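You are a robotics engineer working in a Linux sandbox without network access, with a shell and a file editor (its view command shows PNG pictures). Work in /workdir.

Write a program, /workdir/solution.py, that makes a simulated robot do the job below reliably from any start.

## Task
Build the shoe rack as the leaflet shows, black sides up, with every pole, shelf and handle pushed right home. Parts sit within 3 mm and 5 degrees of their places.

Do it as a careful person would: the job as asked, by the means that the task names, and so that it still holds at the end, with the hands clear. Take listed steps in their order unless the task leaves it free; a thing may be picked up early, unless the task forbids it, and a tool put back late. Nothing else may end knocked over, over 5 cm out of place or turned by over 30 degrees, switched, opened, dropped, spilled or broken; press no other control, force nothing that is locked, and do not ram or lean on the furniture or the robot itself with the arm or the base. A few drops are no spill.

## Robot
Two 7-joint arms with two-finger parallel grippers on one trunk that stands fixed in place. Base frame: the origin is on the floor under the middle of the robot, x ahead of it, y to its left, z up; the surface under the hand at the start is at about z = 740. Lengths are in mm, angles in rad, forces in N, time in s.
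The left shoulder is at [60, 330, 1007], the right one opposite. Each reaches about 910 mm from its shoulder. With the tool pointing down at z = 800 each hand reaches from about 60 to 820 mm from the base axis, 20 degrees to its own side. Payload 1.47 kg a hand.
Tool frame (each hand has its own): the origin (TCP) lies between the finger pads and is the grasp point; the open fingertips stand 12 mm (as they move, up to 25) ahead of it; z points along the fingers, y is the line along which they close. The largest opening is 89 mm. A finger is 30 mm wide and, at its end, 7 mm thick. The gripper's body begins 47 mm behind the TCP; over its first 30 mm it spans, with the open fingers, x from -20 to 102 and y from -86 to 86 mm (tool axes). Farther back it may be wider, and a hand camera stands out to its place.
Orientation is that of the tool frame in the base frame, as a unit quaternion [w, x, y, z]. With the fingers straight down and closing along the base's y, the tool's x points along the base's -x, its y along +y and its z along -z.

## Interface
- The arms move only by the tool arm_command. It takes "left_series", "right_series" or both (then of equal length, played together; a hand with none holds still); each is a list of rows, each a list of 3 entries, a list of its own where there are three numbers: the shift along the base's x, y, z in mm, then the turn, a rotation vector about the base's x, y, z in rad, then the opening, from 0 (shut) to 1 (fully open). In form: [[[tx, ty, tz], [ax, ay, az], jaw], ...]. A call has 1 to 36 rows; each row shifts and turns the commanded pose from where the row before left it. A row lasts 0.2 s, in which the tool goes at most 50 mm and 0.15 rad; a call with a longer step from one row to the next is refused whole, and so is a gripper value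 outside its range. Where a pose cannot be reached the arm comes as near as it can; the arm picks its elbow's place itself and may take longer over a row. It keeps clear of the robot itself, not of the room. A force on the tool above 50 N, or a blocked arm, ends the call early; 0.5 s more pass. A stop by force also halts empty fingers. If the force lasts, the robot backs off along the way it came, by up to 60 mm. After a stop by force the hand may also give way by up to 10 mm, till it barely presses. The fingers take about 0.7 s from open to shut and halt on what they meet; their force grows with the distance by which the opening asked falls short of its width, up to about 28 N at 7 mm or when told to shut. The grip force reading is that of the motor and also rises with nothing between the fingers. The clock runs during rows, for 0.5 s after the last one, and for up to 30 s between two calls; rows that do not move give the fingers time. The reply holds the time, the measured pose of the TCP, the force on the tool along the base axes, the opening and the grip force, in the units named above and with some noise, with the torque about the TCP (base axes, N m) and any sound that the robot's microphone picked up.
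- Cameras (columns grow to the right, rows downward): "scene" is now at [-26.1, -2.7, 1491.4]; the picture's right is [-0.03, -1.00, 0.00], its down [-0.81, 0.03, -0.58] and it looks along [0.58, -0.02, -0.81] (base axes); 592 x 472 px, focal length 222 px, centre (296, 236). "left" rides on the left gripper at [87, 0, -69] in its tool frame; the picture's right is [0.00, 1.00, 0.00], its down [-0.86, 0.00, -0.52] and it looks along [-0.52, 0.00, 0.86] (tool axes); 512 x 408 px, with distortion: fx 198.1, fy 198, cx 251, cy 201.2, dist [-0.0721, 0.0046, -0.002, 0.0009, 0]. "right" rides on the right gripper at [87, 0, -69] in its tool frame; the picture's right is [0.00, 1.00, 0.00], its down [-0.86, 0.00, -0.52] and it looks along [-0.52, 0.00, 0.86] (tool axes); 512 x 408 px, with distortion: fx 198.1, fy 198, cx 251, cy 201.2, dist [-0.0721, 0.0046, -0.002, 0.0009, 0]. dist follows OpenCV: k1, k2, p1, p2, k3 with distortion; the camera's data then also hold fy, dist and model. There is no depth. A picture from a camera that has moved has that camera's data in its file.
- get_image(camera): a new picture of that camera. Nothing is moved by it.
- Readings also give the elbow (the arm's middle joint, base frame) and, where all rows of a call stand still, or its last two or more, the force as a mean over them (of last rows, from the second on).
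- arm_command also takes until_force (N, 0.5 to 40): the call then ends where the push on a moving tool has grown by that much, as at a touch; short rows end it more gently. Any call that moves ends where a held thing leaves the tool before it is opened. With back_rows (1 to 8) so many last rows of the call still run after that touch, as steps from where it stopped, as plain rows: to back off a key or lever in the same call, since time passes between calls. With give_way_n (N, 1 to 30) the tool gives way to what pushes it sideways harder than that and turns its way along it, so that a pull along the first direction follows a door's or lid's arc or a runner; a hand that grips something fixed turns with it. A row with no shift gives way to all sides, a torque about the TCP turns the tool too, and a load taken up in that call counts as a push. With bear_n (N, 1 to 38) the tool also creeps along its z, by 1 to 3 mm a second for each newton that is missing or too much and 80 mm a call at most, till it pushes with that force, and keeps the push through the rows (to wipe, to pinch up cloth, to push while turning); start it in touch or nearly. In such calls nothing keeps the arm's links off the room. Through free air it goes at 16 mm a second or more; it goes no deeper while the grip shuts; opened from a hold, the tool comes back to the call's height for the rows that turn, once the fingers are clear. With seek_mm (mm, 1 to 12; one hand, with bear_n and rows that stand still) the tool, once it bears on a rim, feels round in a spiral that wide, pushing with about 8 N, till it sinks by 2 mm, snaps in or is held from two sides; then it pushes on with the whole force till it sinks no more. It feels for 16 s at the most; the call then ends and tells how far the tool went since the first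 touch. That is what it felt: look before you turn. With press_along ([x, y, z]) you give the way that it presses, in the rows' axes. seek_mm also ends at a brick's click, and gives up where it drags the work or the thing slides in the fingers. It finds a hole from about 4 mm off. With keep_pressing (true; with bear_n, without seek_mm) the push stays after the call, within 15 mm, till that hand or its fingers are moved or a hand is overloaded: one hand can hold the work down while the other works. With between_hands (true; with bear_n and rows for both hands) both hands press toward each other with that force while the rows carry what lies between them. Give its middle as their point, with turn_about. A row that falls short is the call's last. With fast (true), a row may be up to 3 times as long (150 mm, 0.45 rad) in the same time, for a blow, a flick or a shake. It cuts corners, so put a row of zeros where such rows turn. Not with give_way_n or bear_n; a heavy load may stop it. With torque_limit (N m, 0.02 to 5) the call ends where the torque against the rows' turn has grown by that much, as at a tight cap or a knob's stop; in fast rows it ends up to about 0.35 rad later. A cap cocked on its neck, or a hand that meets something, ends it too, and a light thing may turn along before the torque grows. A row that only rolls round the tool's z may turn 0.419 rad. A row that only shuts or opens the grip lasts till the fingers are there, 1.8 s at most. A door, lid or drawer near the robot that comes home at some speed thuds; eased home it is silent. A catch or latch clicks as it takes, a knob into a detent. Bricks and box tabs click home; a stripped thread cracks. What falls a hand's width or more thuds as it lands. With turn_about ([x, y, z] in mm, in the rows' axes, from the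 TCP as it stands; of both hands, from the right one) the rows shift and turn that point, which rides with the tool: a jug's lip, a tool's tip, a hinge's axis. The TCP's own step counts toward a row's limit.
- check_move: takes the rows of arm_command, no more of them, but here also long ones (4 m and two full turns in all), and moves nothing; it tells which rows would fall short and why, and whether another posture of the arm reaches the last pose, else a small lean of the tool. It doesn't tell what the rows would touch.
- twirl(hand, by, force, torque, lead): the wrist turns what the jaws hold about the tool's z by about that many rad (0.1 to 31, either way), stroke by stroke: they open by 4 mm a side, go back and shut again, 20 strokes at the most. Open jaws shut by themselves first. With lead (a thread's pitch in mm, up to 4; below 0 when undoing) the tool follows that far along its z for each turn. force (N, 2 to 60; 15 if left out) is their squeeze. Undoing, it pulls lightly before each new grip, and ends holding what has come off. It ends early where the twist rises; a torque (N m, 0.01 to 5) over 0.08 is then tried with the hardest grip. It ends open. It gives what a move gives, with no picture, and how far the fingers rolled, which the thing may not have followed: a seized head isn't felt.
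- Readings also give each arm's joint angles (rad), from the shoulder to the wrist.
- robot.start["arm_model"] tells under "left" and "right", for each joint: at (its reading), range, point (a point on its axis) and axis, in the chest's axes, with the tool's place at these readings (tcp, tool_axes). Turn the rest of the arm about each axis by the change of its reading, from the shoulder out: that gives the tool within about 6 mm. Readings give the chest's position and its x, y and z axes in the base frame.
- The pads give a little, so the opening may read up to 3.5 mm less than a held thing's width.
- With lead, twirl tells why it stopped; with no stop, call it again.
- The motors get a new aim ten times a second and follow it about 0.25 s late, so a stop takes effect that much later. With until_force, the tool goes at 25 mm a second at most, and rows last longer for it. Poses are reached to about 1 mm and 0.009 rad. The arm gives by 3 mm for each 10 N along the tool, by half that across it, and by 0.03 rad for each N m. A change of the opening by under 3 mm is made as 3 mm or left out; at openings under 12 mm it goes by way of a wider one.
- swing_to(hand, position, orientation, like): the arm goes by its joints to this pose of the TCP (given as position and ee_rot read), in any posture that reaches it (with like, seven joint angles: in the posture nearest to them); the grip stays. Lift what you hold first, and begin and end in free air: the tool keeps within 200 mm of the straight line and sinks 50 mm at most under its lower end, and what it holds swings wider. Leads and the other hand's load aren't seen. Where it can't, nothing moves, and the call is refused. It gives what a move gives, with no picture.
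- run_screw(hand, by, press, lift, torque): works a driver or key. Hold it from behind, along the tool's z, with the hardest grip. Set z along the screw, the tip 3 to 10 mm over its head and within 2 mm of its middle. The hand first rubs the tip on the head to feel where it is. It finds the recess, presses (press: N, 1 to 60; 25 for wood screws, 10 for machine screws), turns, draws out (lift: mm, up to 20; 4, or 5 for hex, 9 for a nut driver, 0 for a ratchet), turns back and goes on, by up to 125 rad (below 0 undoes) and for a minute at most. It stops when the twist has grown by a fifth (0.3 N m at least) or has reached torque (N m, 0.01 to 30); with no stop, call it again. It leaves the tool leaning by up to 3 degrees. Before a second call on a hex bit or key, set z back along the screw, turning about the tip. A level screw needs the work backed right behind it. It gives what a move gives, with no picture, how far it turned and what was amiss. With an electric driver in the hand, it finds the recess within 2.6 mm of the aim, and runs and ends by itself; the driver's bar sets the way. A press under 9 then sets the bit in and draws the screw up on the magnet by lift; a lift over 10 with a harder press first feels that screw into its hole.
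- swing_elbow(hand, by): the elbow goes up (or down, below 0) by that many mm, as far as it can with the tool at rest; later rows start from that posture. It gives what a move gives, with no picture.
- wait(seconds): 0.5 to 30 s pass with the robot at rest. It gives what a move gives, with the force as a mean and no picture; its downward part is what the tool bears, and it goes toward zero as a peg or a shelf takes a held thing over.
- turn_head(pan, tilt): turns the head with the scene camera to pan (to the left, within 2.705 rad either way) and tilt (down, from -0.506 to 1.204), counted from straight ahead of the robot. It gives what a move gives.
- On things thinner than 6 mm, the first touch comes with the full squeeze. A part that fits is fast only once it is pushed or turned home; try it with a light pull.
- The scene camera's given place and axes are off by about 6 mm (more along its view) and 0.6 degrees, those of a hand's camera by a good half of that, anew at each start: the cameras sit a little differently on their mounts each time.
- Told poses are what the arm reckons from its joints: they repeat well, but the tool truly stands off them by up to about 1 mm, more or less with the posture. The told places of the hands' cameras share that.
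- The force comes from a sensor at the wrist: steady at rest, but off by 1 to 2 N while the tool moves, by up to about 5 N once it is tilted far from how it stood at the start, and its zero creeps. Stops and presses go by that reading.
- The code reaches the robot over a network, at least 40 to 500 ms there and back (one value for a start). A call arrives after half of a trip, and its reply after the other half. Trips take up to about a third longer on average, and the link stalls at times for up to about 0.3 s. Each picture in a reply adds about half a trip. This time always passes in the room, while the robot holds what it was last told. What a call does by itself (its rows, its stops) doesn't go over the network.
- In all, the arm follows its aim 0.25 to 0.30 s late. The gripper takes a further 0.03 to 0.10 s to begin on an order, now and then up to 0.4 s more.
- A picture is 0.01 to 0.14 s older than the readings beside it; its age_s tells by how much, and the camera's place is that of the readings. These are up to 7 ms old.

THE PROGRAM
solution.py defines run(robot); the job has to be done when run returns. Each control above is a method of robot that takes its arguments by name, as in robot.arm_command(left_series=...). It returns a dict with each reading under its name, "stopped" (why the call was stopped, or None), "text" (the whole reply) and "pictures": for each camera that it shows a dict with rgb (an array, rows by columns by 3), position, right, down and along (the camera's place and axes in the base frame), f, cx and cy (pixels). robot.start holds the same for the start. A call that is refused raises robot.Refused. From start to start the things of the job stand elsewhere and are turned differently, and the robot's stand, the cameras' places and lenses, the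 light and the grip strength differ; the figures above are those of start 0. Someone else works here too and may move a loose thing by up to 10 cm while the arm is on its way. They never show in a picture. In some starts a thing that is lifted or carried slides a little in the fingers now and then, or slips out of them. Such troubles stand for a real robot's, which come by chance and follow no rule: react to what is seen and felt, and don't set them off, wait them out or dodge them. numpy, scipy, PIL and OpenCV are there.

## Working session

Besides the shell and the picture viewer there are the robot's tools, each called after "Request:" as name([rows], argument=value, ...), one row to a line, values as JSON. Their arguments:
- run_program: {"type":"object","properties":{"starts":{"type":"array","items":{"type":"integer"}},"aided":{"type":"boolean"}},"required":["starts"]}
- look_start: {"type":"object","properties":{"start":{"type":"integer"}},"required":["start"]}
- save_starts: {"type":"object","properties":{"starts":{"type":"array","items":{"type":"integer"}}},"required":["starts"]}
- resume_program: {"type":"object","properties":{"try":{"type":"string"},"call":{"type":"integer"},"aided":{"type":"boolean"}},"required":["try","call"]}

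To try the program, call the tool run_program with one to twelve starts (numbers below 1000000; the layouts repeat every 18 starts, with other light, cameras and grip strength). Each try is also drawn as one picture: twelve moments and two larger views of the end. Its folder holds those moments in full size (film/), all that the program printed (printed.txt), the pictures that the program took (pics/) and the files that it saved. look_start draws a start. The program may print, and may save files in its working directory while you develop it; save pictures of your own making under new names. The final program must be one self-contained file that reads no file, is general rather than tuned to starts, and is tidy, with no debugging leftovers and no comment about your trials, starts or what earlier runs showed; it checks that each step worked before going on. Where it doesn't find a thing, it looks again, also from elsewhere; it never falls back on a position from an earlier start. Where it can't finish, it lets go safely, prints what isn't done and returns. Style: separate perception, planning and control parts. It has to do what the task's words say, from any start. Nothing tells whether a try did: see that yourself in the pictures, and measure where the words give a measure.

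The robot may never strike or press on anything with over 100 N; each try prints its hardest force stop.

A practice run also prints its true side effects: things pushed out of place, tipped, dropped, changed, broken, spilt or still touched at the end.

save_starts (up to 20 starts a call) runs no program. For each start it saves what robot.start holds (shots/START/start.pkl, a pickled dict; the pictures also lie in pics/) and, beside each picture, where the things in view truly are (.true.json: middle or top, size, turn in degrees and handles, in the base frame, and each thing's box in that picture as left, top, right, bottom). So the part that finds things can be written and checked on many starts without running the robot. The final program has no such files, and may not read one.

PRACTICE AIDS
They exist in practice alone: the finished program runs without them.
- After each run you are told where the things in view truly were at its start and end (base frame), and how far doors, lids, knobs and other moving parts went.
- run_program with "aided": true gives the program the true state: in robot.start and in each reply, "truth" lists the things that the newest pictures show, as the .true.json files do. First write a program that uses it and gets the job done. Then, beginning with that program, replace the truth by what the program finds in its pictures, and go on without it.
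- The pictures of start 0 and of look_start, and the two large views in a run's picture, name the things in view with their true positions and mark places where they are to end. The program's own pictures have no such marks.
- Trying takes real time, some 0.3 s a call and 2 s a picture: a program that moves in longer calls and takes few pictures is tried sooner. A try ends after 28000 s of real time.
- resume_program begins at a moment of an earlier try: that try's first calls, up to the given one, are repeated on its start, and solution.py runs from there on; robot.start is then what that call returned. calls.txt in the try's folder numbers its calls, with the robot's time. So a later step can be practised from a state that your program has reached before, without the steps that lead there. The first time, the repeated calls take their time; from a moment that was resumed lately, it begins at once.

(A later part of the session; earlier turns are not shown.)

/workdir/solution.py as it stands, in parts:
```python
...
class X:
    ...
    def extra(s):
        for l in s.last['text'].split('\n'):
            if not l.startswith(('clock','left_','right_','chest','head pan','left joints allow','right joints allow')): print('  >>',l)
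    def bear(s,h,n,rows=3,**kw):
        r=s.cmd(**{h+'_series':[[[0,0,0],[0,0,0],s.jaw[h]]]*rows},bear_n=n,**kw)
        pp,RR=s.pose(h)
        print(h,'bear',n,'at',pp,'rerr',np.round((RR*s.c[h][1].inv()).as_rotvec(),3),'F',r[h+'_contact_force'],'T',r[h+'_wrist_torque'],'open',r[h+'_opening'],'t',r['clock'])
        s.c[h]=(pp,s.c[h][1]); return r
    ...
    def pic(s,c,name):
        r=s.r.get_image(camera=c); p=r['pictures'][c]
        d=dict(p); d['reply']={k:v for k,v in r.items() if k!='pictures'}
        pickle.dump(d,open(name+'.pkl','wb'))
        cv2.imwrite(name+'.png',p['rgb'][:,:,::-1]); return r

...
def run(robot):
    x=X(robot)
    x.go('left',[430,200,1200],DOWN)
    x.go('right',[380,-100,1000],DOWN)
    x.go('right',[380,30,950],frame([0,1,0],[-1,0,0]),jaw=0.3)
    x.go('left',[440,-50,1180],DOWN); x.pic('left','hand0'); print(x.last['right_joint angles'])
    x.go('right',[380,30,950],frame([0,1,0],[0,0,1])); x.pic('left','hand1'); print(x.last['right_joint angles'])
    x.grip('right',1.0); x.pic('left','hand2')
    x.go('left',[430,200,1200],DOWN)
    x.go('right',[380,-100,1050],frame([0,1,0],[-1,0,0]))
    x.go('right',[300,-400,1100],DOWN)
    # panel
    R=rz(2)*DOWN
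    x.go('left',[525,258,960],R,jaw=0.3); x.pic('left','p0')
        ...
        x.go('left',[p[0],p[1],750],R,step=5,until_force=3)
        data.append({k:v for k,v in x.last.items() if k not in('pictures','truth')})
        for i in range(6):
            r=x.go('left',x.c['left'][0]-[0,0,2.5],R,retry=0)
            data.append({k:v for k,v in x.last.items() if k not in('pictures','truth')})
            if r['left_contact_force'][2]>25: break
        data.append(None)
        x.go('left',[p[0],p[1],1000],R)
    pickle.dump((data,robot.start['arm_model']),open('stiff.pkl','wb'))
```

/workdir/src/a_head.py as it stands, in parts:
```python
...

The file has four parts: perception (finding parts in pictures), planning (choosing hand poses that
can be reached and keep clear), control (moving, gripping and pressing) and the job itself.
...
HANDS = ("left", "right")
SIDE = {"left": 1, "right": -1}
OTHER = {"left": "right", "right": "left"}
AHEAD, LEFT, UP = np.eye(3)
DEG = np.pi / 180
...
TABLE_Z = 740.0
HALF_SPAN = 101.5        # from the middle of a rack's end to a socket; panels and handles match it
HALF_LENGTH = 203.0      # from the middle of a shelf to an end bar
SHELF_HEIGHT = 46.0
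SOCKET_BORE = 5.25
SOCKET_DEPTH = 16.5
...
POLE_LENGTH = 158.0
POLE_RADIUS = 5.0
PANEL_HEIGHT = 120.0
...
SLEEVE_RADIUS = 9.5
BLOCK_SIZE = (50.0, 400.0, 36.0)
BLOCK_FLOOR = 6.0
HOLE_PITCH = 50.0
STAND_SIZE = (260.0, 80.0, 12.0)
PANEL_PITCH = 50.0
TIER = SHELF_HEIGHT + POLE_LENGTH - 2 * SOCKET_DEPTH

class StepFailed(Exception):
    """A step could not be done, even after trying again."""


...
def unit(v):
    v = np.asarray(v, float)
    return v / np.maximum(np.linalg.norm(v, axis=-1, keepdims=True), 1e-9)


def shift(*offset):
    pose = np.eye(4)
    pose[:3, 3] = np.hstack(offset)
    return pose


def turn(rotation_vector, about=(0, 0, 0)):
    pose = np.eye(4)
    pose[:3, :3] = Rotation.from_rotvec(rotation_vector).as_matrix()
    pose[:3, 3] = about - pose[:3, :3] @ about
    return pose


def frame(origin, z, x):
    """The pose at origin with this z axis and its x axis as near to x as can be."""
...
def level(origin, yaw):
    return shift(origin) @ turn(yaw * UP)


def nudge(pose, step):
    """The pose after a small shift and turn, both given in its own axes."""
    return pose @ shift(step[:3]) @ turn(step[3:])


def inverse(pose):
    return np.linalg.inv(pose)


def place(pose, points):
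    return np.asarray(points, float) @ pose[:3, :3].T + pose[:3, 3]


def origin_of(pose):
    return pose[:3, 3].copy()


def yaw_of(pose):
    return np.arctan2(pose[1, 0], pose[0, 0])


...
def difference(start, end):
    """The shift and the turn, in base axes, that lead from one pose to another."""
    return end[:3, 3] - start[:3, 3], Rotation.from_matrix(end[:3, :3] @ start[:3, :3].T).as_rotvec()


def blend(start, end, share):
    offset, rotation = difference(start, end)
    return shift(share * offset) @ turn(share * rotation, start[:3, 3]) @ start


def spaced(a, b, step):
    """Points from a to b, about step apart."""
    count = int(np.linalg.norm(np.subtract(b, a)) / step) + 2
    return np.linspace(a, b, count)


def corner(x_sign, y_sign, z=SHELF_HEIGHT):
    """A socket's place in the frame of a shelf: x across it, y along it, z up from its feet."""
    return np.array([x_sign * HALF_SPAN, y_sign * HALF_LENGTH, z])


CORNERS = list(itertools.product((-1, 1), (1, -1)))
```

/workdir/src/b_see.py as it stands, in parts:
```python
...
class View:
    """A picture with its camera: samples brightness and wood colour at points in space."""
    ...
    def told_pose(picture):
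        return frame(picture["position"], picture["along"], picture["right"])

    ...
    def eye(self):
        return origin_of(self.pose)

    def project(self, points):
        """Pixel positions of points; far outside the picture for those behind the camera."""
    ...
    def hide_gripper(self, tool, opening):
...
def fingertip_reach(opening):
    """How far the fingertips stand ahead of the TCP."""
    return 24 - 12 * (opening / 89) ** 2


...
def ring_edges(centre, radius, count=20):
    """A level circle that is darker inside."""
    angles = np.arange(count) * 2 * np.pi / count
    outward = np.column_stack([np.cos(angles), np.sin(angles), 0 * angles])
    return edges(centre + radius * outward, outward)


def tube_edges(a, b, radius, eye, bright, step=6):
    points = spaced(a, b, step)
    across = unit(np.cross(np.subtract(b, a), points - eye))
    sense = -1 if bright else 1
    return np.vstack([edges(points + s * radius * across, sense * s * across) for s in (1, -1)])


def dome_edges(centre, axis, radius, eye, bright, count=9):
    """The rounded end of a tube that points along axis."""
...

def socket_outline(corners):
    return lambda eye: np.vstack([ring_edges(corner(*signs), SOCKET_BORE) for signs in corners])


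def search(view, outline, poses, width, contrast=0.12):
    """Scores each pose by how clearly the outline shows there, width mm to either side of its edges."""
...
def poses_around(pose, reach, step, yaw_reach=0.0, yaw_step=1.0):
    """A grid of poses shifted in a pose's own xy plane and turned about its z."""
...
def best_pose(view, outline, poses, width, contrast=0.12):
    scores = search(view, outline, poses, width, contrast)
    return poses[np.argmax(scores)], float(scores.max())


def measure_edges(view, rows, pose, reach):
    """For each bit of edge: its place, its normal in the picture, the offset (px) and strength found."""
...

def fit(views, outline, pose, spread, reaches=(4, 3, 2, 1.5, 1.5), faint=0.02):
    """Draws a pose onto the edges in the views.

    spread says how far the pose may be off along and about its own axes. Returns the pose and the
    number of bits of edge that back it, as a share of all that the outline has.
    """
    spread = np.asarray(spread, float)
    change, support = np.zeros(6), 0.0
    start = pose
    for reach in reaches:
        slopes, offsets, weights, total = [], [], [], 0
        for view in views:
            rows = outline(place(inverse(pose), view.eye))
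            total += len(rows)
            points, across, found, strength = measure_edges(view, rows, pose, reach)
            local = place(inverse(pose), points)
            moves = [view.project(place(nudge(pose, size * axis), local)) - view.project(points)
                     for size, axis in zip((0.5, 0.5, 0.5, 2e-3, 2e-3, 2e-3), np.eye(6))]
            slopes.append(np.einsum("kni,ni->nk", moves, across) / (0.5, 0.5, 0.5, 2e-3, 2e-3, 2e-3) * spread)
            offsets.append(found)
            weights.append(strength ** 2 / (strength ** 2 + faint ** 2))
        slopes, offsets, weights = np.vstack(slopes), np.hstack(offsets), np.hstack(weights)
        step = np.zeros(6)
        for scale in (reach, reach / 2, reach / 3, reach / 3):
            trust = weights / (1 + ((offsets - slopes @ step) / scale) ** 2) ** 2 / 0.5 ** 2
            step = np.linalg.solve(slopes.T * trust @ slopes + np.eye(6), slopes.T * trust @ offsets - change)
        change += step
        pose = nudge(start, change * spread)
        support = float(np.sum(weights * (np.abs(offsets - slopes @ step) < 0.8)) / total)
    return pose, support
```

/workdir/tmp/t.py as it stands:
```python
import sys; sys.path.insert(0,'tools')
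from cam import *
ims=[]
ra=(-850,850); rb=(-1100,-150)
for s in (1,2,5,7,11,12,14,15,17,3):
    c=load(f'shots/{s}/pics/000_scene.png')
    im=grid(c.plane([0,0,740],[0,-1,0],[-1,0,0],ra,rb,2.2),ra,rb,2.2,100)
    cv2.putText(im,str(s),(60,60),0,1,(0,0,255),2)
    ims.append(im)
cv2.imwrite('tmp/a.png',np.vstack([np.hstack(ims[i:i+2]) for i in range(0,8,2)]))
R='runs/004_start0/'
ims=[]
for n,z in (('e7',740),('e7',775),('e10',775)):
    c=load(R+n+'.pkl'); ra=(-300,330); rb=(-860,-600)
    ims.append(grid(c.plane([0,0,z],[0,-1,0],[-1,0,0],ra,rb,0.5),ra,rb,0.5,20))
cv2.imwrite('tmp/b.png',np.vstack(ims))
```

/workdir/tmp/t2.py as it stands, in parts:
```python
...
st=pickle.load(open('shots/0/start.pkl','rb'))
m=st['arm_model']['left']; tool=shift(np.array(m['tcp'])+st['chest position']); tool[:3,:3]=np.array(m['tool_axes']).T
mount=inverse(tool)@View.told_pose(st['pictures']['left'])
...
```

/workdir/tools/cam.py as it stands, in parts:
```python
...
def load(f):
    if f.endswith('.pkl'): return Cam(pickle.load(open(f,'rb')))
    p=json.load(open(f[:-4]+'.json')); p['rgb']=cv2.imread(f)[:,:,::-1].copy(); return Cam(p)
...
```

```bash
cd /workdir; python3 - <<'E'
s=open('src/b_see.py').read()
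old=s[s.index('def fit(views'):]
new='''def fit(views, outline, pose, spread, reaches=(4, 3, 2, 1.5, 1.5), faint=0.02):
    """Draws a pose onto the edges in the views.

    spread says how far the pose may be off along and about its own axes. Blur shifts all edges to
    their bright or dark side alike, so that shift is fitted too. Returns the pose and the share of
    the outline that edges back.
    """
    spread, probes = np.asarray(spread, float), np.repeat([0.5, 2e-3], 3)
    start, change, support = pose, np.zeros(7), 0.0
    for reach in reaches:
        slopes, offsets, weights, total = [], [], [], 0
        for view in views:
            rows = outline(place(inverse(pose), view.eye))
            total += len(rows)
            points, across, found, strength = measure_edges(view, rows, pose, reach)
            local = place(inverse(pose), points)
            moves = [view.project(place(nudge(pose, probe), local)) - view.project(points) for probe in np.diag(probes)]
            slopes.append(np.einsum("kni,ni->nk", moves, across) / probes * spread)
            offsets.append(found)
            weights.append(strength ** 2 / (strength ** 2 + faint ** 2))
        offsets, weights = np.hstack(offsets), np.hstack(weights)
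        slopes = np.column_stack([np.vstack(slopes), np.full(len(offsets), 0.4)])
        step, change[6] = np.zeros(7), 0
        for scale in (reach, reach / 2, reach / 2.5, reach / 2.5):
            trust = weights / (1 + ((offsets - slopes @ step) / scale) ** 2) ** 2 / 0.5 ** 2
            step = np.linalg.solve(slopes.T * trust @ slopes + np.eye(7), slopes.T * trust @ offsets - change)
        change += step
        pose = nudge(start, change[:6] * spread)
        support = float(np.sum(weights * (np.abs(offsets - slopes @ step) < 0.8)) / total)
    return pose, support


def find_on_table(view, outline, guess, reach, yaw_reach, step=6.0, contrast=0.12):
    """Searches round a guess for a thing that lies on the table. Returns its pose and a score."""
    pose, score = best_pose(view, outline, poses_around(guess, reach, step, yaw_reach, step / 150), step, contrast)
    pose, _ = best_pose(view, outline, poses_around(pose, step, step / 3, step / 150, step / 450), step / 2, contrast)
    pose, _ = fit([view], outline, pose, (3, 3, 0, 0, 0, 0.02), (3, 2, 2))
    return pose, score


def find_socket(view, place_guess, reach):
    """The middle of a socket's mouth near a guess and at the guess's height, or None."""
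    def mouth(eye):
        return ring_edges(np.zeros(3), SOCKET_BORE)

    pose, score = best_pose(view, mouth, poses_around(shift(place_guess), reach, 1.0), 1.6, 0.15)
    if score < 0.7:
        return None
    pose, support = fit([view], mouth, pose, (2, 2, 0, 0, 0, 0), (2, 1.5, 1.5))
    return origin_of(pose) if support > 0.65 else None


def find_sockets(view, shelf, reach, corners=CORNERS):
    """The sockets of a shelf that the view shows, by corner."""
    found = {signs: find_socket(view, place(shelf, corner(*signs)), reach) for signs in corners}
    return {signs: spot for signs, spot in found.items() if spot is not None}


def match_level(pose, local, seen, weights):
    """Shifts and turns a pose about the vertical so that its local points fall on those seen."""
    placed, seen = place(pose, local), np.asarray(seen)
    middle, seen_middle = (np.average(points, axis=0, weights=weights) for points in (placed, seen))
    a, b = placed - middle, seen - seen_middle
    yaw = np.arctan2(weights @ np.cross(a, b)[:, 2], weights @ np.sum(a[:, :2] * b[:, :2], axis=1) + 1e-9)
    return shift((seen_middle - middle) * (1, 1, 0)) @ turn(yaw * UP, middle) @ pose


def settle_on_sockets(view, shelf, sockets):
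    """The shelf's pose that agrees with the sockets seen; near ones count most."""
    weights = np.array([np.linalg.norm(spot - view.eye) ** -4 for spot in sockets.values()])
    return match_level(shelf, [corner(*signs) for signs in sockets], list(sockets.values()), weights / weights.sum())


def find_shelf(view, guess, reach=120, yaw_reach=15 * DEG):
    """A level shelf, by its cloth and then its sockets. Returns the pose and the sockets, or None."""
    pose, _ = find_on_table(view, cloth_outline, guess, reach, yaw_reach)
    sockets = find_sockets(view, pose, 14)
    while len(sockets) >= 2:
        settled = settle_on_sockets(view, pose, sockets)
        misfit = {signs: np.linalg.norm(place(settled, corner(*signs)) - spot) / np.linalg.norm(spot - view.eye)
                  for signs, spot in sockets.items()}
        worst = max(misfit, key=misfit.get)
        if misfit[worst] < 0.02:
            return settled, sockets
        del sockets[worst]
    return None


def pole_outline(eye):
    """The lower half of a pole whose tip is at its frame's origin, against something dark."""
    return np.vstack([tube_edges(5 * UP, 70 * UP, POLE_RADIUS, eye, bright=True, step=5),
                      dome_edges(5 * UP, -UP, POLE_RADIUS, eye, bright=True, count=14)])


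def find_held_pole(view, guess):
    """The pose of a pole's tip, as it hangs from the fingers over dark cloth, or None."""
    pose, _ = best_pose(view, pole_outline, poses_around(guess, (14, 3), 1.0), 1.5, 0.08)
    pose, support = fit([view], pole_outline, pose, (3, 1, 0, 0.01, 0, 0), (2.5, 2, 1.5))
    return pose if support > 0.6 else None


def solve_mount(sightings, shelf):
    """How a hand camera truly sits, from its sightings of a shelf's sockets from several poses.

    A sighting is the camera's told pose, a corner and the direction to it in the camera's axes.
    Returns the step from the told pose to the true one, the shelf's pose and the typical misfit.
    """
    def shelf_at(values):
        return nudge(shelf, (values[6], values[7], 0, 0, 0, values[8]))

    def misfits(values):
        gaps = []
        for camera, signs, direction in sightings:
            spot = place(inverse(nudge(camera, values[:6])) @ shelf_at(values), corner(*signs))
            gaps.append((unit(spot) - direction) * 250)
        return np.concatenate(gaps + [values[:3] / 12, values[3:6] / 0.02])

    result = least_squares(misfits, np.zeros(9), loss="cauchy", f_scale=0.7, x_scale=[1, 1, 1] + [4e-3] * 3 + [1, 1, 4e-3])
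    return result.x[:6], shelf_at(result.x), float(np.median(np.linalg.norm(result.fun[:-6].reshape(-1, 3), axis=1)))


class Cameras:
    """Takes pictures, and keeps what is known of how the hand cameras sit."""

    def __init__(self, robot):
        self.robot = robot
        self.mount = {}
        self.correction = {hand: np.zeros(6) for hand in HANDS}
        for hand in HANDS:
            model = robot.start["arm_model"][hand]
            tool = frame(robot.start[hand + "_position"], model["tool_axes"][2], model["tool_axes"][0])
            self.mount[hand] = inverse(tool) @ View.told_pose(robot.start["pictures"][hand])

    def overview(self):
        return View(self.robot.get_image(camera="scene")["pictures"]["scene"])

    def from_hand(self, hand, opening):
        """A view from the hand's camera; its tool attribute is the hand's pose at that moment."""
        picture = self.robot.get_image(camera=hand)["pictures"][hand]
        told = View.told_pose(picture)
        view = View(picture, nudge(told, self.correction[hand]))
        view.tool = told @ inverse(self.mount[hand])
        view.hide_gripper(view.tool, opening)
        return view

'''
s=s.replace(old,new)
s=s.replace('''def socket_outline(corners):
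    return lambda eye: np.vstack([ring_edges(corner(*signs), SOCKET_BORE) for signs in corners])


''','')
open('src/b_see.py','w').write(s)
E
cat > src/c_plan.py <<'E'

# ======================================================================================
# Planning
# ======================================================================================

UPPER_ARM, FOREARM = 297.7, 351.1
WRIST_BACK, WRIST_ASIDE = 247.0, 76.0
EASY_STRETCH, FULL_STRETCH = 600.0, 636.0
CAMERA_IN_TOOL = np.array([87.0, 0.0, -69.0])


class Layout:
    """Where the parts are believed to be, and what of the rack stands."""

    def __init__(self):
        self.rack = None          # pose of the base shelf
        self.block = None
        self.full_holes = list(range(8))
        self.spare_shelves, self.stands, self.handles = {}, {}, {}
        self.full_slots = {hand: [-1, 1] for hand in HANDS}
        self.top_level = 0
        self.rack_poles, self.rack_panels, self.rack_handles = [], [], []

    def shelf(self, storey):
        return self.rack @ shift(0, 0, storey * TIER)

    def socket(self, storey, signs):
        return place(self.shelf(storey), corner(*signs))

    def pole_top(self, storey, signs):
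        return self.socket(storey, signs) + (POLE_LENGTH - SOCKET_DEPTH) * UP

    def rack_end(self, storey, side):
        """The pose midway between the mouths of the two sockets at one end of a shelf."""
        return self.shelf(storey) @ shift(0, side * HALF_LENGTH, SHELF_HEIGHT)

    def hole_floor(self, hole):
        return place(self.block, (0, (3.5 - hole) * HOLE_PITCH, BLOCK_FLOOR))

    def slot(self, hand, slot):
        """The pose of the middle of a panel's top edge; slot 1 is the one further from the rack."""
        return self.stands[hand] @ shift(0, slot * SIDE[hand] * PANEL_PITCH / 2, STAND_SIZE[2] + PANEL_HEIGHT)

    def boxes(self):
        """Everything that is in the way, by name: the pose of its foot's middle, and its size."""
        pole = (2 * POLE_RADIUS + 4, 2 * POLE_RADIUS + 4, POLE_LENGTH)
        shelf = (2 * HALF_SPAN + 17, 2 * HALF_LENGTH + 17, SHELF_HEIGHT)
        panel = (2 * (HALF_SPAN + SLEEVE_RADIUS), 2 * SLEEVE_RADIUS, PANEL_HEIGHT)
        boxes = {"table": (shift(600, 0, TABLE_Z - 40), (860, 1800, 40))}
        if self.rack is None:
            return boxes
        boxes["block"] = (self.block, BLOCK_SIZE)
        boxes.update({("hole", hole): (shift(self.hole_floor(hole)), pole) for hole in self.full_holes})
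        boxes.update({("spare", hand): (pose, shelf) for hand, pose in self.spare_shelves.items()})
        for hand, slots in self.full_slots.items():
            boxes.update({("slot", hand, slot): (self.slot(hand, slot) @ shift(-PANEL_HEIGHT * UP), panel) for slot in slots})
        boxes.update({("shelf", storey): (self.shelf(storey), shelf) for storey in range(self.top_level + 1)})
        for storey, signs in self.rack_poles:
            boxes["pole", storey, signs] = (shift(self.pole_top(storey, signs) - POLE_LENGTH * UP), pole)
        boxes.update({("panel", storey, side): (self.rack_end(storey, side), panel) for storey, side in self.rack_panels})
        boxes.update({("handle", side): (self.rack_end(2, side), panel[:2] + (62,)) for side in self.rack_handles})
        return boxes


def tool_pose(tcp, heading, tilt):
    """Fingers down, the camera toward heading; with tilt the fingers lean that way too."""
    ahead = np.array([np.cos(heading), np.sin(heading), 0])
    return frame(tcp, np.sin(tilt) * ahead - np.cos(tilt) * UP, np.cos(tilt) * ahead + np.sin(tilt) * UP)


def viewing_pose(target, heading, tilt, distance, off_axis=22 * DEG):
    """The tool pose from which the hand's camera sees target, that far off the fingers' direction."""
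    sight = CAMERA_IN_TOOL + distance * np.array([-np.sin(off_axis), 0, np.cos(off_axis)])
    return tool_pose(target, heading, tilt) @ shift(-sight)


def hand_balls(opening):
    """Balls (x, y, z, radius) in the tool frame that cover the gripper and its camera."""
    tip, gap = fingertip_reach(opening), opening / 2
    balls = [(92, 0, -78, 20), (70, 0, -120, 12), (0, 0, -195, 41), (0, 0, -247, 48), (0, 0, -68, 25)]
    for s in (1, -1):
        balls += [(x, s * (gap + 3.5), tip - 5, 5) for x in (-10, 10)]
        balls += [(x, s * (gap + 6), tip - 22, 8) for x in (-8, 8)]
        balls += [(0, s * (gap + 9), tip - 42, 14), (0, s * (gap + 26), -48, 14), (0, s * (46 + 0.6 * gap), -52, 13)]
        balls += [(0, s * 27, -70, 26), (0, s * 20, -110, 32), (0, s * 10, -150, 39)]
    return np.array(balls, float)


def rod_balls(a, b, radius):
    points = spaced(a, b, max(2 * radius, 20))
    return np.column_stack([points, np.full(len(points), radius)])


class Planner:
    """Chooses among hand poses and ways by how well the arm reaches and keeps clear."""

    def __init__(self, robot, layout):
        self.layout = layout
        chest = np.array(robot.start["chest position"])
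        self.shoulder = {hand: chest + robot.start["arm_model"][hand]["point"][0] for hand in HANDS}

    def bearing(self, hand, point):
        """The direction from the shoulder to a point, seen from above."""
        offset = point - self.shoulder[hand]
        return np.arctan2(offset[1], offset[0])

    def wrists(self, hand, poses):
        along = poses[..., :3, 2]
        back = poses[..., :3, 3] - WRIST_BACK * along
        home = self.shoulder[hand] - back
        return back + WRIST_ASIDE * unit(home - along * np.sum(home * along, axis=-1, keepdims=True))

    def stretch(self, hand, poses):
        return np.linalg.norm(self.wrists(hand, poses) - self.shoulder[hand], axis=-1)

    def balls(self, hand, poses, opening, load=None):
        """For each pose, balls that cover the hand, what it holds, the wrist and the forearm."""
        local = hand_balls(opening) if load is None else np.vstack([hand_balls(opening), load])
        centres = np.einsum("nij,kj->nki", poses[:, :3, :3], local[:, :3]) + poses[:, None, :3, 3]
        wrists = self.wrists(hand, poses)
        home = unit(self.shoulder[hand] - wrists)
        rise = unit(UP - home * home[:, 2:])
        span = self.stretch(hand, poses)[:, None]
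        angle = np.arccos(np.clip((FOREARM ** 2 + span ** 2 - UPPER_ARM ** 2) / (2 * FOREARM * span), -1, 1)) + 0.15
        lengths = np.array([0, 60, 120, 180, 240, 300])[None, :, None]
        arm = wrists[:, None] + lengths * (np.cos(angle) * home + np.sin(angle) * rise)[:, None]
        return np.concatenate([centres, arm], axis=1), np.concatenate([local[:, 3], [56, 50, 48, 48, 52, 56]])

    def gaps(self, hand, poses, opening, load=None, ignore=()):
        """For each pose, the least distance between the arm with its load and anything else."""
        centres, radii = self.balls(hand, poses, opening, load)
        least = np.full(len(poses), np.inf)
        for name, (foot, size) in self.layout.boxes().items():
            if name not in ignore:
                outside = np.abs(place(inverse(foot @ shift(0, 0, size[2] / 2)), centres)) - np.divide(size, 2)
                distance = np.linalg.norm(np.maximum(outside, 0), axis=-1) + np.minimum(outside.max(axis=-1), 0)
                least = np.minimum(least, (distance - radii).min(axis=1))
        return least

    def strain(self, hand, path, opening, load=None, ignore=(), margin=25.0):
        """What speaks against a path: coming near things, and stretching the arm."""
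        poses = [path[0]]
        for start, end in zip(path, path[1:]):
            offset, rotation = difference(start, end)
            count = int(max(np.linalg.norm(offset) / 25, np.linalg.norm(rotation) / 0.12)) + 1
            poses += [blend(start, end, (k + 1) / count) for k in range(count)]
        poses = np.array(poses)
        gaps, stretch = self.gaps(hand, poses, opening, load, ignore), self.stretch(hand, poses).max()
        crowding = np.sum(np.maximum(margin - gaps, 0) ** 2) / margin + 100 * max(4 - gaps.min(), 0)
        return crowding + max(stretch - EASY_STRETCH, 0) ** 2 / 30 + 100 * max(stretch - FULL_STRETCH, 0)

    def within_reach(self, hand, pose):
        """The pose, drawn toward the shoulder if the arm would have to stretch for it."""
        for _ in range(3):
            home = unit((self.shoulder[hand] - origin_of(pose)) * (1, 1, 0))
            pose = shift(home * max(self.stretch(hand, pose) - EASY_STRETCH - 15, 0)) @ pose
        return pose

    def route(self, hand, start, goal, opening, load=None, ignore=()):
        """Poses that lead from start to goal: straight, or up and over."""
        routes = [[goal]]
        for rise in (0, 40, 80, 130, 180, 240):
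            height = max(start[2, 3], goal[2, 3]) + rise
            over = [self.within_reach(hand, shift((height - pose[2, 3]) * UP) @ pose) for pose in (start, goal)]
            routes.append(over + [goal])

        def cost(route):
            length = np.linalg.norm(np.diff([origin_of(pose) for pose in [start] + route], axis=0), axis=1).sum()
            return length / 10 + self.strain(hand, [start] + route, opening, load, ignore, margin=45.0)

        return min(routes, key=cost)

    def best_stance(self, hand, point, path_for, opening, tilts, ignore=(), swings=(0, -15, 15, -30, 30, -50, 50, -75, 75)):
        """The heading and tilt for working at a point; path_for gives the poses that they lead to."""
        def cost(stance):
            swing, tilt = stance
            path = path_for(self.bearing(hand, point) + swing * DEG, tilt)
            return abs(swing) / 5 + tilts.index(tilt) * 2 + self.strain(hand, path, opening, None, ignore)

        swing, tilt = min(itertools.product(swings, tilts), key=cost)
        return self.bearing(hand, point) + swing * DEG, tilt

    def rest(self, hand):
        """A pose off to the hand's side, clear of the rack and of the other arm."""
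        y = SIDE[hand] * 400.0 if self.layout.rack is None else self.layout.rack[1, 3] + SIDE[hand] * 440.0
        tcp = np.array([300.0, y, 1180.0])
        return tool_pose(tcp, self.bearing(hand, tcp), 0)

E
cat > src/d_move.py <<'E'

# ======================================================================================
# Control
# ======================================================================================

FULL_OPENING = 89.0
MAX_ROWS = 36


class Arms:
    """Moves the hands. Rows count from the commanded pose, so that pose is tracked as the aim."""

    def __init__(self, robot):
        self.robot = robot
        self.reading = robot.start
        self.aim = {hand: self.pose(hand) for hand in HANDS}
        self.jaw = {hand: 1.0 for hand in HANDS}

    def pose(self, hand):
        w, x, y, z = self.reading[hand + "_ee_rot"]
        return shift(self.reading[hand + "_position"]) @ turn(Rotation.from_quat([x, y, z, w]).as_rotvec())

    def force(self, hand):
        return np.array(self.reading[hand + "_contact_force"], float)

    def opening(self, hand):
        return self.reading[hand + "_opening"]

    def send(self, hand, rows, **options):
        """Plays rows. Returns False if they were cut short."""
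        for first in range(0, len(rows), MAX_ROWS):
            self.reading = self.robot.arm_command(**{hand + "_series": rows[first:first + MAX_ROWS]}, **options)
            if self.reading["stopped"] or "out of reach" in self.reading["text"]:
                self.aim[hand] = self.pose(hand)
                return False
        return True

    def follow(self, hand, path, stride=40.0, twist=0.13, **options):
        """Goes through poses in straight lines, at stride mm a row. Returns False if stopped."""
        rows = []
        for goal in path:
            offset, rotation = difference(self.aim[hand], goal)
            count = int(max(np.linalg.norm(offset) / stride, np.linalg.norm(rotation) / twist)) + 1
            rows += [[(offset / count).tolist(), (rotation / count).tolist(), self.jaw[hand]]] * count
            if goal is not path[-1]:
                rows.append(self.still(hand))
            self.aim[hand] = goal
        return self.send(hand, rows, **options)

    def still(self, hand):
        return [[0, 0, 0], [0, 0, 0], self.jaw[hand]]

    def travel(self, hand, path, stride=40.0, twist=0.13):
        """Goes through free air, and makes sure that the hand arrives."""
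        for _ in range(3):
            self.follow(hand, path, stride, twist)
            offset, rotation = difference(self.pose(hand), path[-1])
            if self.reading["stopped"]:
                raise Mishap(f"the {hand} arm was stopped on its way: {self.reading['stopped']}")
            if np.linalg.norm(offset) < 2 and np.linalg.norm(rotation) < 0.015:
                return
            self.aim[hand], path = self.pose(hand), path[-1:]
        if np.linalg.norm(offset) > 6:
            raise Mishap(f"the {hand} arm did not get to where it was sent")

    def move_by(self, hand, offset, stride=15.0, **options):
        return self.follow(hand, [shift(offset) @ self.aim[hand]], stride, **options)

    def align(self, hand, goal, points, tolerance=0.4):
        """Corrects the hand until these points of the tool frame are where goal would put them."""
        points = np.atleast_2d(points)
        for _ in range(4):
            placed, wanted = place(self.pose(hand), points), place(goal, points)
            if np.linalg.norm(placed - wanted, axis=1).max() < tolerance:
                return
            rotation = difference(self.pose(hand), goal)[1] * (len(points) > 1)
            fix = shift(np.mean(wanted - placed, axis=0)) @ turn(rotation, placed.mean(axis=0))
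            self.follow(hand, [fix @ self.aim[hand]], 10.0)

    def grip(self, hand, opening):
        """Sets the opening in mm (0 grips firmly), and returns the opening read."""
        self.jaw[hand] = min(opening / FULL_OPENING, 1.0)
        self.send(hand, [self.still(hand)] * 3)
        return self.opening(hand)

    def touch(self, hand, offset, force=3.0, stride=2.0):
        """Moves by offset till the hand meets something. Returns whether it did."""
        return not self.move_by(hand, offset, stride, until_force=force)

    def press(self, hand, point, force, lowest, free_force):
        """Pushes a point of the tool frame straight down, till the force or the height is reached.

        The arm gives sideways under load, which is made up for at each step. Returns the point's
        height and the force at the end, and then takes the load off.
        """
        start = self.pose(hand)
        for _ in range(25):
            pose = self.pose(hand)
            spot, push = place(pose, point), self.force(hand)[2] - free_force[2]
            if push > force - 1.5 or spot[2] < lowest + 0.3:
                break
            sink = np.clip(min((force - push) / 3.0, spot[2] - lowest + 1), 0.8, 5)
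            drift = (place(start, point) - spot) * (1, 1, 0)
            fix = shift(drift - sink * UP) @ turn(difference(pose, start)[1], spot)
            if not self.follow(hand, [fix @ self.aim[hand]], 3.0):
                break
        height, push = place(self.pose(hand), point)[2], self.force(hand)[2] - free_force[2]
        self.follow(hand, [self.pose(hand)], 6.0)
        return height, push

    def swing_to(self, hand, pose, bearing):
        """Goes by the joints to a pose with the camera outward, with the elbow right above the arm."""
        x, y, z, w = Rotation.from_matrix(pose[:3, :3]).as_quat()
        upright = [-SIDE[hand] * bearing, -0.5, 0.0, 1.9, 0.0, 1.7, 0.0]
        self.reading = self.robot.swing_to(hand=hand, position=origin_of(pose).tolist(), orientation=[w, x, y, z],
                                           like=upright)
        self.aim[hand] = self.pose(hand)

    def is_upright(self, hand):
        joints = self.reading[hand + "_joint angles"]
        return abs(joints[2]) < 0.3 and abs(joints[6]) < 1.5

E
cat > src/e_job.py <<'E'

# ======================================================================================
# The job
# ======================================================================================

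POLE_GRIP = 25.0          # how far under its top a pole is held
FINGERTIPS = np.array([0, 0, fingertip_reach(0)])
TRIES = 4


class Builder:
    """Builds the rack in the leaflet's order. Each hand serves its own end of the rack."""

    def __init__(self, robot):
        self.arms = Arms(robot)
        self.cameras = Cameras(robot)
        self.layout = Layout()
        self.planner = Planner(robot, self.layout)
        self.loads = {hand: None for hand in HANDS}
        self.at_rest = {hand: False for hand in HANDS}

    def steps(self):
        """The steps as (name, method, arguments)."""
        steps = [("finding the parts", self.survey, ())]
        steps += [(f"checking the {hand} camera", self.calibrate, (hand,)) for hand in HANDS]
        for storey in (0, 1):
            for hand, x_sign in itertools.product(HANDS, (-1, 1)):
                name = f"{'front' if x_sign < 0 else 'rear'} {hand} pole on shelf {storey + 1}"
                steps.append((name, self.fit_pole, (hand, storey, (x_sign, SIDE[hand]))))
            break
        return steps

    # ---- getting about ----

    def look(self, hand):
        return self.cameras.from_hand(hand, self.arms.opening(hand))

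    def go(self, hand, goal, ignore=(), stride=40.0):
        route = self.planner.route(hand, self.arms.aim[hand], goal, self.arms.opening(hand), self.loads[hand], ignore)
        self.at_rest[hand] = False
        self.arms.travel(hand, route, stride)

    def rest(self, hand):
        if self.at_rest[hand]:
            return
        pose = self.planner.rest(hand)
        self.go(hand, pose)
        if not self.arms.is_upright(hand):
            self.arms.swing_to(hand, pose, self.planner.bearing(hand, origin_of(pose)))
        self.at_rest[hand] = True

    # ---- finding things ----

    def survey(self):
        for hand in HANDS:
            pose = self.planner.rest(hand)
            self.arms.swing_to(hand, pose, self.planner.bearing(hand, origin_of(pose)))
        view, layout = self.cameras.overview(), self.layout
        layout.rack, _ = find_on_table(view, cloth_outline, level((500, 0, TABLE_Z), 0), (160, 240), 25 * DEG, 8)
        layout.block, _ = find_on_table(view, block_outline, layout.rack @ shift(240, 0, 0), (120, 200), 35 * DEG, 8, 0.3)
        for hand in HANDS:
            beside = layout.rack @ shift(60, SIDE[hand] * 300, 0)
            layout.stands[hand], _ = find_on_table(view, stand_outline, beside, (200, 100), 25 * DEG, 8, 0.3)
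            beyond = layout.rack @ shift(60, SIDE[hand] * 500, 0) @ turn(-SIDE[hand] * 90 * DEG * UP)
            layout.spare_shelves[hand], _ = find_on_table(view, cloth_outline, beyond, (140, 220), 25 * DEG, 8)

    def calibrate(self, hand):
        """Finds how the hand's camera sits, from views of the base shelf's sockets."""
        self.rest(OTHER[hand])
        self.arms.grip(hand, 0)
        layout, sightings = self.layout, []
        for swing, tilt, distance, inward in ((0, 20, 330, 130), (80, 5, 270, 0), (-80, 5, 270, 60),
                                              (-30, 35, 270, 30), (10, 0, 250, 0)):
            target = place(layout.rack_end(0, SIDE[hand]), (0, -SIDE[hand] * inward, 0))
            heading = self.planner.bearing(hand, target) + SIDE[hand] * swing * DEG
            self.go(hand, viewing_pose(target, heading, tilt * DEG, distance))
            view = self.look(hand)
            found = find_shelf(view, layout.rack, 60 if sightings else 120)
            if found:
                layout.rack, sockets = found
                sightings += [(view.pose, signs, unit((spot - view.eye) @ view.pose[:3, :3])) for signs, spot in sockets.items()]
        self.cameras.correction[hand], layout.rack, misfit = solve_mount(sightings, layout.rack)

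    # ---- poles ----

    def fit_pole(self, hand, storey, signs):
        self.rest(OTHER[hand])
        held = self.fetch_pole(hand, storey)
        self.insert_pole(hand, storey, signs, held)
        self.press_home(hand, self.layout.pole_top(storey, signs), POLE_RADIUS, [("pole", storey, signs)])

    def fetch_pole(self, hand, storey):
        """Draws a pole from the block. Returns the pose of its tip in the tool frame."""
        layout, arms = self.layout, self.arms
        own = [hole for hole in layout.full_holes if (hole < 4) == (hand == "left")]
        hole = min(own, key=lambda hole: abs(hole - 3.5))
        arms.grip(hand, 30)
        for _ in range(TRIES):
            spot = layout.hole_floor(hole) + (POLE_LENGTH - POLE_GRIP) * UP

            def approach(heading, tilt):
                return [tool_pose(spot + rise * UP, heading, tilt) for rise in (75, 0)]

            tilts = [tilt * DEG for tilt in (15, 20, 10, 25, 30, 5, 35)]
            stance = self.planner.best_stance(hand, spot, approach, 30, tilts, [("hole", hole)])
            self.go(hand, approach(*stance)[0])
            before = layout.hole_floor(hole)
            layout.block, score = find_on_table(self.look(hand), block_outline, layout.block, 120, 20 * DEG, 6, 0.3)
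            moved = layout.hole_floor(hole) - before
            if np.linalg.norm(moved) > 15:
                continue
            hover, grasp = (shift(moved) @ pose for pose in approach(*stance))
            arms.follow(hand, [shift(-20 * UP) @ hover], 20.0)
            if arms.follow(hand, [grasp], 5.0, until_force=5.0):
                arms.align(hand, grasp, np.zeros(3), 0.7)
                if 7 < arms.grip(hand, 0) < 12:
                    held = inverse(arms.pose(hand)) @ level(layout.hole_floor(hole), stance[0])
                    layout.full_holes.remove(hole)
                    arms.move_by(hand, 60 * UP, 10.0)
                    self.loads[hand] = rod_balls(place(held, 5 * UP), np.zeros(3), POLE_RADIUS)
                    return held
                arms.grip(hand, 30)
            arms.travel(hand, [hover], 15.0)
        raise StepFailed("no pole could be taken from the block")

    def insert_pole(self, hand, storey, signs, held):
        layout, arms = self.layout, self.arms
        tilt = np.arccos(-held[2, 2])
        for attempt in range(TRIES):
            socket = layout.socket(storey, signs)

            def above_socket(heading, tilt):
                return [level(socket + rise * UP, heading) @ inverse(held) for rise in (20, -SOCKET_DEPTH)]

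            heading, _ = self.planner.best_stance(hand, socket, above_socket, 10, [tilt], swings=(0, -20, 20, -40, 40))
            over_cloth = place(layout.shelf(storey), corner(*signs) + (-signs[0] * 60, -signs[1] * (60 + 25 * attempt), 16))
            self.go(hand, level(over_cloth, heading) @ inverse(held), [("shelf", storey)] * (attempt > 0))
            view = self.look(hand)
            tip = find_held_pole(view, view.tool @ held)
            sockets = find_sockets(view, layout.shelf(storey), 10, [c for c in CORNERS if (storey, c) not in layout.rack_poles])
            if tip is None or signs not in sockets:
                continue
            layout.rack = settle_on_sockets(view, layout.shelf(storey), sockets) @ shift(0, 0, -storey * TIER)
            socket, held = sockets[signs], inverse(view.tool) @ tip
            held[:3, :3] = frame(np.zeros(3), -origin_of(held), held[:3, 0])[:3, :3]
            point = origin_of(held)
            hover = level(socket + 4 * UP, heading) @ inverse(held)
            arms.travel(hand, [shift(12 * UP) @ hover, hover], 15.0)
            arms.align(hand, hover, point)
            free = arms.force(hand)
            if arms.touch(hand, -15 * UP, 4.0) and place(arms.pose(hand), point)[2] < socket[2] - 3.5:
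                arms.press(hand, point, 20.0, socket[2] - SOCKET_DEPTH, free)
                arms.grip(hand, 26)
                self.loads[hand] = None
                layout.rack_poles.append((storey, signs))
                arms.move_by(hand, (POLE_GRIP + 42) * UP)
                return
            arms.travel(hand, [shift(12 * UP) @ hover], 10.0)
        raise StepFailed("the pole did not go into its socket")

    def press_home(self, hand, top, radius, ignore, force=33.0):
        """Presses with the shut fingertips on a spot that is at top once the part is home."""
        arms = self.arms
        arms.grip(hand, 0)

        def approach(heading, tilt):
            touching = tool_pose(top - radius * UP, heading, tilt) @ shift(-FINGERTIPS - radius * UP)
            return [shift(rise * UP) @ touching for rise in (22, 0)]

        tilts = [tilt * DEG for tilt in (5, 10, 15, 20)]
        hover, home = approach(*self.planner.best_stance(hand, top, approach, 0, tilts, ignore, swings=(0, -30, 30)))
        self.go(hand, hover, ignore)
        arms.align(hand, hover, FINGERTIPS, 0.7)
        free, wanted = arms.force(hand), place(home, FINGERTIPS)[2]
        arms.touch(hand, -28 * UP, 3.0, 2.5)
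        height, push = arms.press(hand, FINGERTIPS, force, wanted - 8, free)
        arms.travel(hand, [hover], 10.0)
        return height - wanted, push

E
cat > src/f_run.py <<'E'

def run(robot):
    builder = Builder(robot)
    for name, method, arguments in builder.steps():
        method(*arguments)
E
sed -i 's/^class StepFailed(Exception):/class Mishap(Exception):\n    """Something went otherwise than planned; the step may still be done by trying again."""\n\n\nclass StepFailed(Exception):/' src/a_head.py
cat > src/dev.py <<'E'

# ---------------------------------------------------------------- development harness
import pickle, os, time, traceback, functools
np.set_printoptions(precision=1, suppress=True, linewidth=200)
class Spy:
    def __init__(s, robot): s.r=robot; s.n=0; s.start=robot.start; s.Refused=robot.Refused; s.npic=0; s.t=0; s.truth=None
    def __getattr__(s, name):
        f=getattr(s.r,name)
        def g(**kw):
            s.n+=1; r=f(**kw)
            if 'truth' in r: s.truth=r['truth']
            s.t=r.get('clock',s.t)
            if name!='get_image':
                for l in r['text'].split('\n'):
                    if not l.startswith(('clock','left_','right_','chest','head pan','left joints allow','right joints allow','stops so far')) and 'changed by as much as was asked' not in l: log('  >>',l[:200])
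            return r
        return g
SPY=None; LOG=open('log.txt','w')
def log(*a): print('[%d|%.0f]'%(SPY.n,SPY.t),*a,file=LOG,flush=True)
def fmt(v):
    if isinstance(v,np.ndarray) and v.shape==(4,4):
        return '<%.1f %.1f %.1f y%.2f z(%.3f %.3f %.3f)>'%(*v[:3,3],yaw_of(v)/DEG,*v[:3,2])
    if isinstance(v,(tuple,list)): return '('+', '.join(fmt(x) for x in v)+')'
    if isinstance(v,dict): return '{'+', '.join('%s:%s'%(k,fmt(x)) for k,x in v.items())+'}'
    if isinstance(v,(float,np.floating)): return '%.3f'%v
    if isinstance(v,View): return 'V%s'%getattr(v,'id','')
    if callable(v): return getattr(v,'__name__','f')
    return str(v)
def trace(name,owner=None,args=False,after=None):
    f=getattr(owner,name) if owner else globals()[name]
    @functools.wraps(f)
    def g(*a,**k):
        r=f(*a,**k)
        log(name,fmt(a[1 if owner else 0:]) if args else '','->',fmt(r),after(*a) if after else '')
        return r
    if owner: setattr(owner,name,g)
    else: globals()[name]=g
def armstate(s,hand,*a):
    r=s.reading; return '%s at %s F%s T%s o%.1f j3 %.2f j7 %.2f'%(hand,fmt(s.pose(hand)),s.force(hand),r[hand+'_wrist_torque'],s.opening(hand),r[hand+'_joint angles'][2],r[hand+'_joint angles'][6])
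for n in [n for n in list(globals()) if n.startswith('find_') and n!='find_socket']+['solve_mount']: trace(n)
for n in ('travel','align','grip','touch','press','swing_to'): trace(n,Arms,after=armstate)
trace('best_stance',Planner); trace('press_home',Builder)
_route=Planner.route
def route(s,hand,start,goal,opening,load=None,ignore=()):
    r=_route(s,hand,start,goal,opening,load,ignore); path=[start]+r
    ps=np.array([blend(a,b,k/12) for a,b in zip(path,path[1:]) for k in range(13)])
    log('route',[tuple(np.round(origin_of(p)).astype(int).tolist()) for p in r],'gap %.0f stretch %.0f'%(s.gaps(hand,ps,opening,load,ignore).min(),s.stretch(hand,ps).max())); return r
Planner.route=route
_vinit=View.__init__
def vinit(s,picture,pose=None):
    _vinit(s,picture,pose); s.picture=picture; s.id=SPY.n
View.__init__=vinit
def saveview(v,name,**kw):
    p={k:x for k,x in v.picture.items() if k!='rgb'}
    cv2.imwrite('v%04d.png'%v.id,v.picture['rgb'][:,:,::-1]); pickle.dump(dict(picture=p,pose=v.pose,name=name,truth=SPY.truth,**kw),open('v%04d.pkl'%v.id,'wb')); log('view',v.id,name)
    if SPY.truth and TRUTH: log('   truth',' '.join('%s%s|%s,%s'%(t['name'].split()[1][:2],[int(c) for c in t['centre']],t['yaw'],t['tilt']) for t in SPY.truth if t['name'].split()[1] in TRUTH))
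_fh=Cameras.from_hand; _ov=Cameras.overview
def fh(s,hand,opening):
    v=_fh(s,hand,opening); saveview(v,hand,tool=v.tool,opening=opening); return v
def ov(s):
    v=_ov(s); saveview(v,'scene'); return v
Cameras.from_hand=fh; Cameras.overview=ov
def getstate(b):
    return dict(layout=b.layout.__dict__,aim=b.arms.aim,jaw=b.arms.jaw,reading={k:v for k,v in b.arms.reading.items() if k not in('pictures','truth')},
      cameras={k:v for k,v in b.cameras.__dict__.items() if k!='robot'},own={k:v for k,v in b.__dict__.items() if k not in('arms','cameras','layout','planner','robot')},n=SPY.n)
def run(robot):
    global SPY
    SPY=Spy(robot); first=0
    if RESUME:
        st=pickle.load(open(RESUME,'rb')); SPY.start=st['start']; first=st['step']; SPY.n=st['n']
    b=Builder(SPY)
    if RESUME:
        b.layout.__dict__.update(st['layout']); b.arms.aim=st['aim']; b.arms.jaw=st['jaw']; b.arms.reading=st['reading']; b.cameras.__dict__.update(st['cameras']); b.__dict__.update(st['own'])
    t0=time.process_time(); steps=b.steps()
    def wrap(i,name,method):
        def g(*a):
            if not os.path.exists('s%02d.pkl'%i): pickle.dump(dict(getstate(b),start=SPY.start,step=i),open('s%02d.pkl'%i,'wb'))
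            log('=====',i,name)
            try: return method(*a)
            except Exception as e:
                log('EXC',traceback.format_exc()[-900:] if not isinstance(e,(Mishap,StepFailed)) else repr(e)); print('step',i,name,'call',SPY.n,repr(e)[:150]); raise
        return g
    todo=[(name,wrap(i,name,m),a) for i,(name,m,a) in enumerate(steps)][first:STOP]
    b.steps=lambda: todo
    if hasattr(b,'build'): b.build()
    else:
        try:
            for name,m,a in todo: m(*a)
        except Exception: pass
    pickle.dump(dict(getstate(b),start=SPY.start,step=first+len(todo)),open('s%02d.pkl'%(first+len(todo)),'wb'))
    print('calls',SPY.n,'clock',SPY.t,'cpu %.0f'%(time.process_time()-t0))
E
cat > tools/mk.py <<'E'
#!/usr/bin/env python3
"""mk.py final | mk.py [resume=RUN:STEP] [stop=N] [truth=pole,shelf]"""
import sys,pickle,glob,types
src=''.join(open(f'/workdir/src/{p}.py').read() for p in ('a_head','b_see','c_plan','d_move','e_job','f_run'))
if 'final' not in sys.argv:
    o=dict(a.split('=') for a in sys.argv[1:]); res=None
    if 'resume' in o:
        r,s=o['resume'].split(':'); d=glob.glob('/workdir/runs/%03d_*'%int(r))[0]; res='%s/s%02d.pkl'%(d,int(s))
        print('try',d.split('/')[-1],'call',pickle.load(open(res,'rb'))['n'])
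    src+='\nRESUME=%r\nSTOP=%s\nTRUTH=%r\n'%(res,o.get('stop','None'),o.get('truth','').split(',') if 'truth' in o else None)+open('/workdir/src/dev.py').read()
    if 'extra' in o: src+=open(o['extra']).read()
open('/workdir/solution.py','w').write(src)
compile(src,'solution.py','exec')
E
chmod +x tools/mk.py; tools/mk.py truth=pole,shelf; cat >> tools/t.py <<'E'
def loadview(g,run,n):
    d=glob.glob('/workdir/runs/%03d_*'%run)[0]; m=pickle.load(open('%s/v%04d.pkl'%(d,n),'rb'))
    p=dict(m['picture'],rgb=cv2.imread('%s/v%04d.png'%(d,n))[:,:,::-1].copy()); v=g['View'](p,m['pose']); v.rgb=p['rgb']; v.meta=m
    if 'tool' in m: v.tool=m['tool']; v.hide_gripper(v.tool,m['opening'])
    return v
def loadstate(run,step):
    return pickle.load(open(glob.glob('/workdir/runs/%03d_*'%run)[0]+'/s%02d.pkl'%step,'rb'))
E
```

```text
(no output)
```

Request:
run_program(starts=[0], aided=true)

```text
start 0: the program crashed; ended at 0 s after 0 calls; force stops 0; side effects: none; picture: runs/010_start0/film.png
truly, at the start (base frame, mm): cloth shelf middle [461.0, -37.0, 763.0], turned -90.0 degrees; cloth shelf middle [470.0, 460.0, 763.0], turned 1.0 degrees; cloth shelf middle [473.0, -503.0, 763.0], turned -1.0 degrees; steel pole middle [667.0, 102.0, 825.0], turned -86.0 degrees; steel pole middle [674.0, 52.0, 825.0], turned -86.0 degrees; steel pole middle [675.0, 5.0, 825.0], turned -86.0 degrees; steel pole middle [679.0, -46.0, 825.0], turned -86.0 degrees; sleeved panel middle [525.0, 258.0, 812.0], turned -88.0 degrees; sleeved panel middle [470.0, -299.0, 812.0], turned -90.0 degrees; steel pole middle [683.0, -96.0, 825.0], turned -86.0 degrees; steel pole middle [689.0, -144.0, 825.0], turned -86.0 degrees; steel pole middle [694.0, -197.0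, 825.0], turned -86.0 degrees; steel pole middle [698.0, -245.0, 825.0], turned -86.0 degrees; sleeved panel middle [524.0, 308.0, 812.0], turned -88.0 degrees; sleeved panel middle [470.0, -349.0, 812.0], turned -90.0 degrees; rack handle middle [279.0, 130.0, 748.0], turned -1.0 degrees
truly, at the end (base frame, mm): cloth shelf middle [461.0, -37.0, 763.0], turned -90.0 degrees; cloth shelf middle [470.0, 460.0, 763.0], turned 1.0 degrees; cloth shelf middle [473.0, -503.0, 763.0], turned -1.0 degrees; steel pole middle [667.0, 102.0, 825.0], turned -86.0 degrees; steel pole middle [674.0, 52.0, 825.0], turned -86.0 degrees; steel pole middle [675.0, 5.0, 825.0], turned -86.0 degrees; steel pole middle [679.0, -46.0, 825.0], turned -86.0 degrees; sleeved panel middle [525.0, 258.0, 812.0], turned -88.0 degrees; sleeved panel middle [470.0, -299.0, 812.0], turned -90.0 degrees; steel pole middle [683.0, -96.0, 825.0], turned -86.0 degrees; steel pole middle [689.0, -144.0, 825.0], turned -86.0 degrees; steel pole middle [694.0, -197.0, 825.0], turned -86.0 degrees; steel pole middle [698.0, -245.0, 825.0], turned -86.0 degrees; sleeved panel middle [524.0, 308.0, 812.0], turned -88.0 degrees; sleeved panel middle [470.0, -349.0, 812.0], turned -90.0 degrees; rack handle middle [279.0, 130.0, 748.0], turned -1.0 degrees
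Traceback (most recent call last):
  File "solution.py", line 1052, in run
    pickle.dump(dict(getstate(b),start=SPY.start,step=first+len(todo)),open('s%02d.pkl'%(first+len(todo)),'wb'))
    ~~~~~~~~~~~^^^^^^^^^^^^^^^^^^^^^^^^^^^^^^^^^^^^^^^^^^^^^^^^^^^^^^^^^^^^^^^^^^^^^^^^^^^^^^^^^^^^^^^^^^^^^^^^^
AttributeError: Can't get local object 'run.<locals>.<lambda>'
```

```bash
cd /workdir; sed -i "s/not in('arms','cameras','layout','planner','robot')/not in('arms','cameras','layout','planner','robot','steps')/" src/dev.py; tools/mk.py truth=pole,shelf; wc -l src/*.py; python3 -m pyflakes solution.py 2>&1 | head
```

```text
  131 src/a_head.py
  333 src/b_see.py
  188 src/c_plan.py
  122 src/d_move.py
   91 src/dev.py
  179 src/e_job.py
    5 src/f_run.py
 1049 total
python3.13: No module named pyflakes
```

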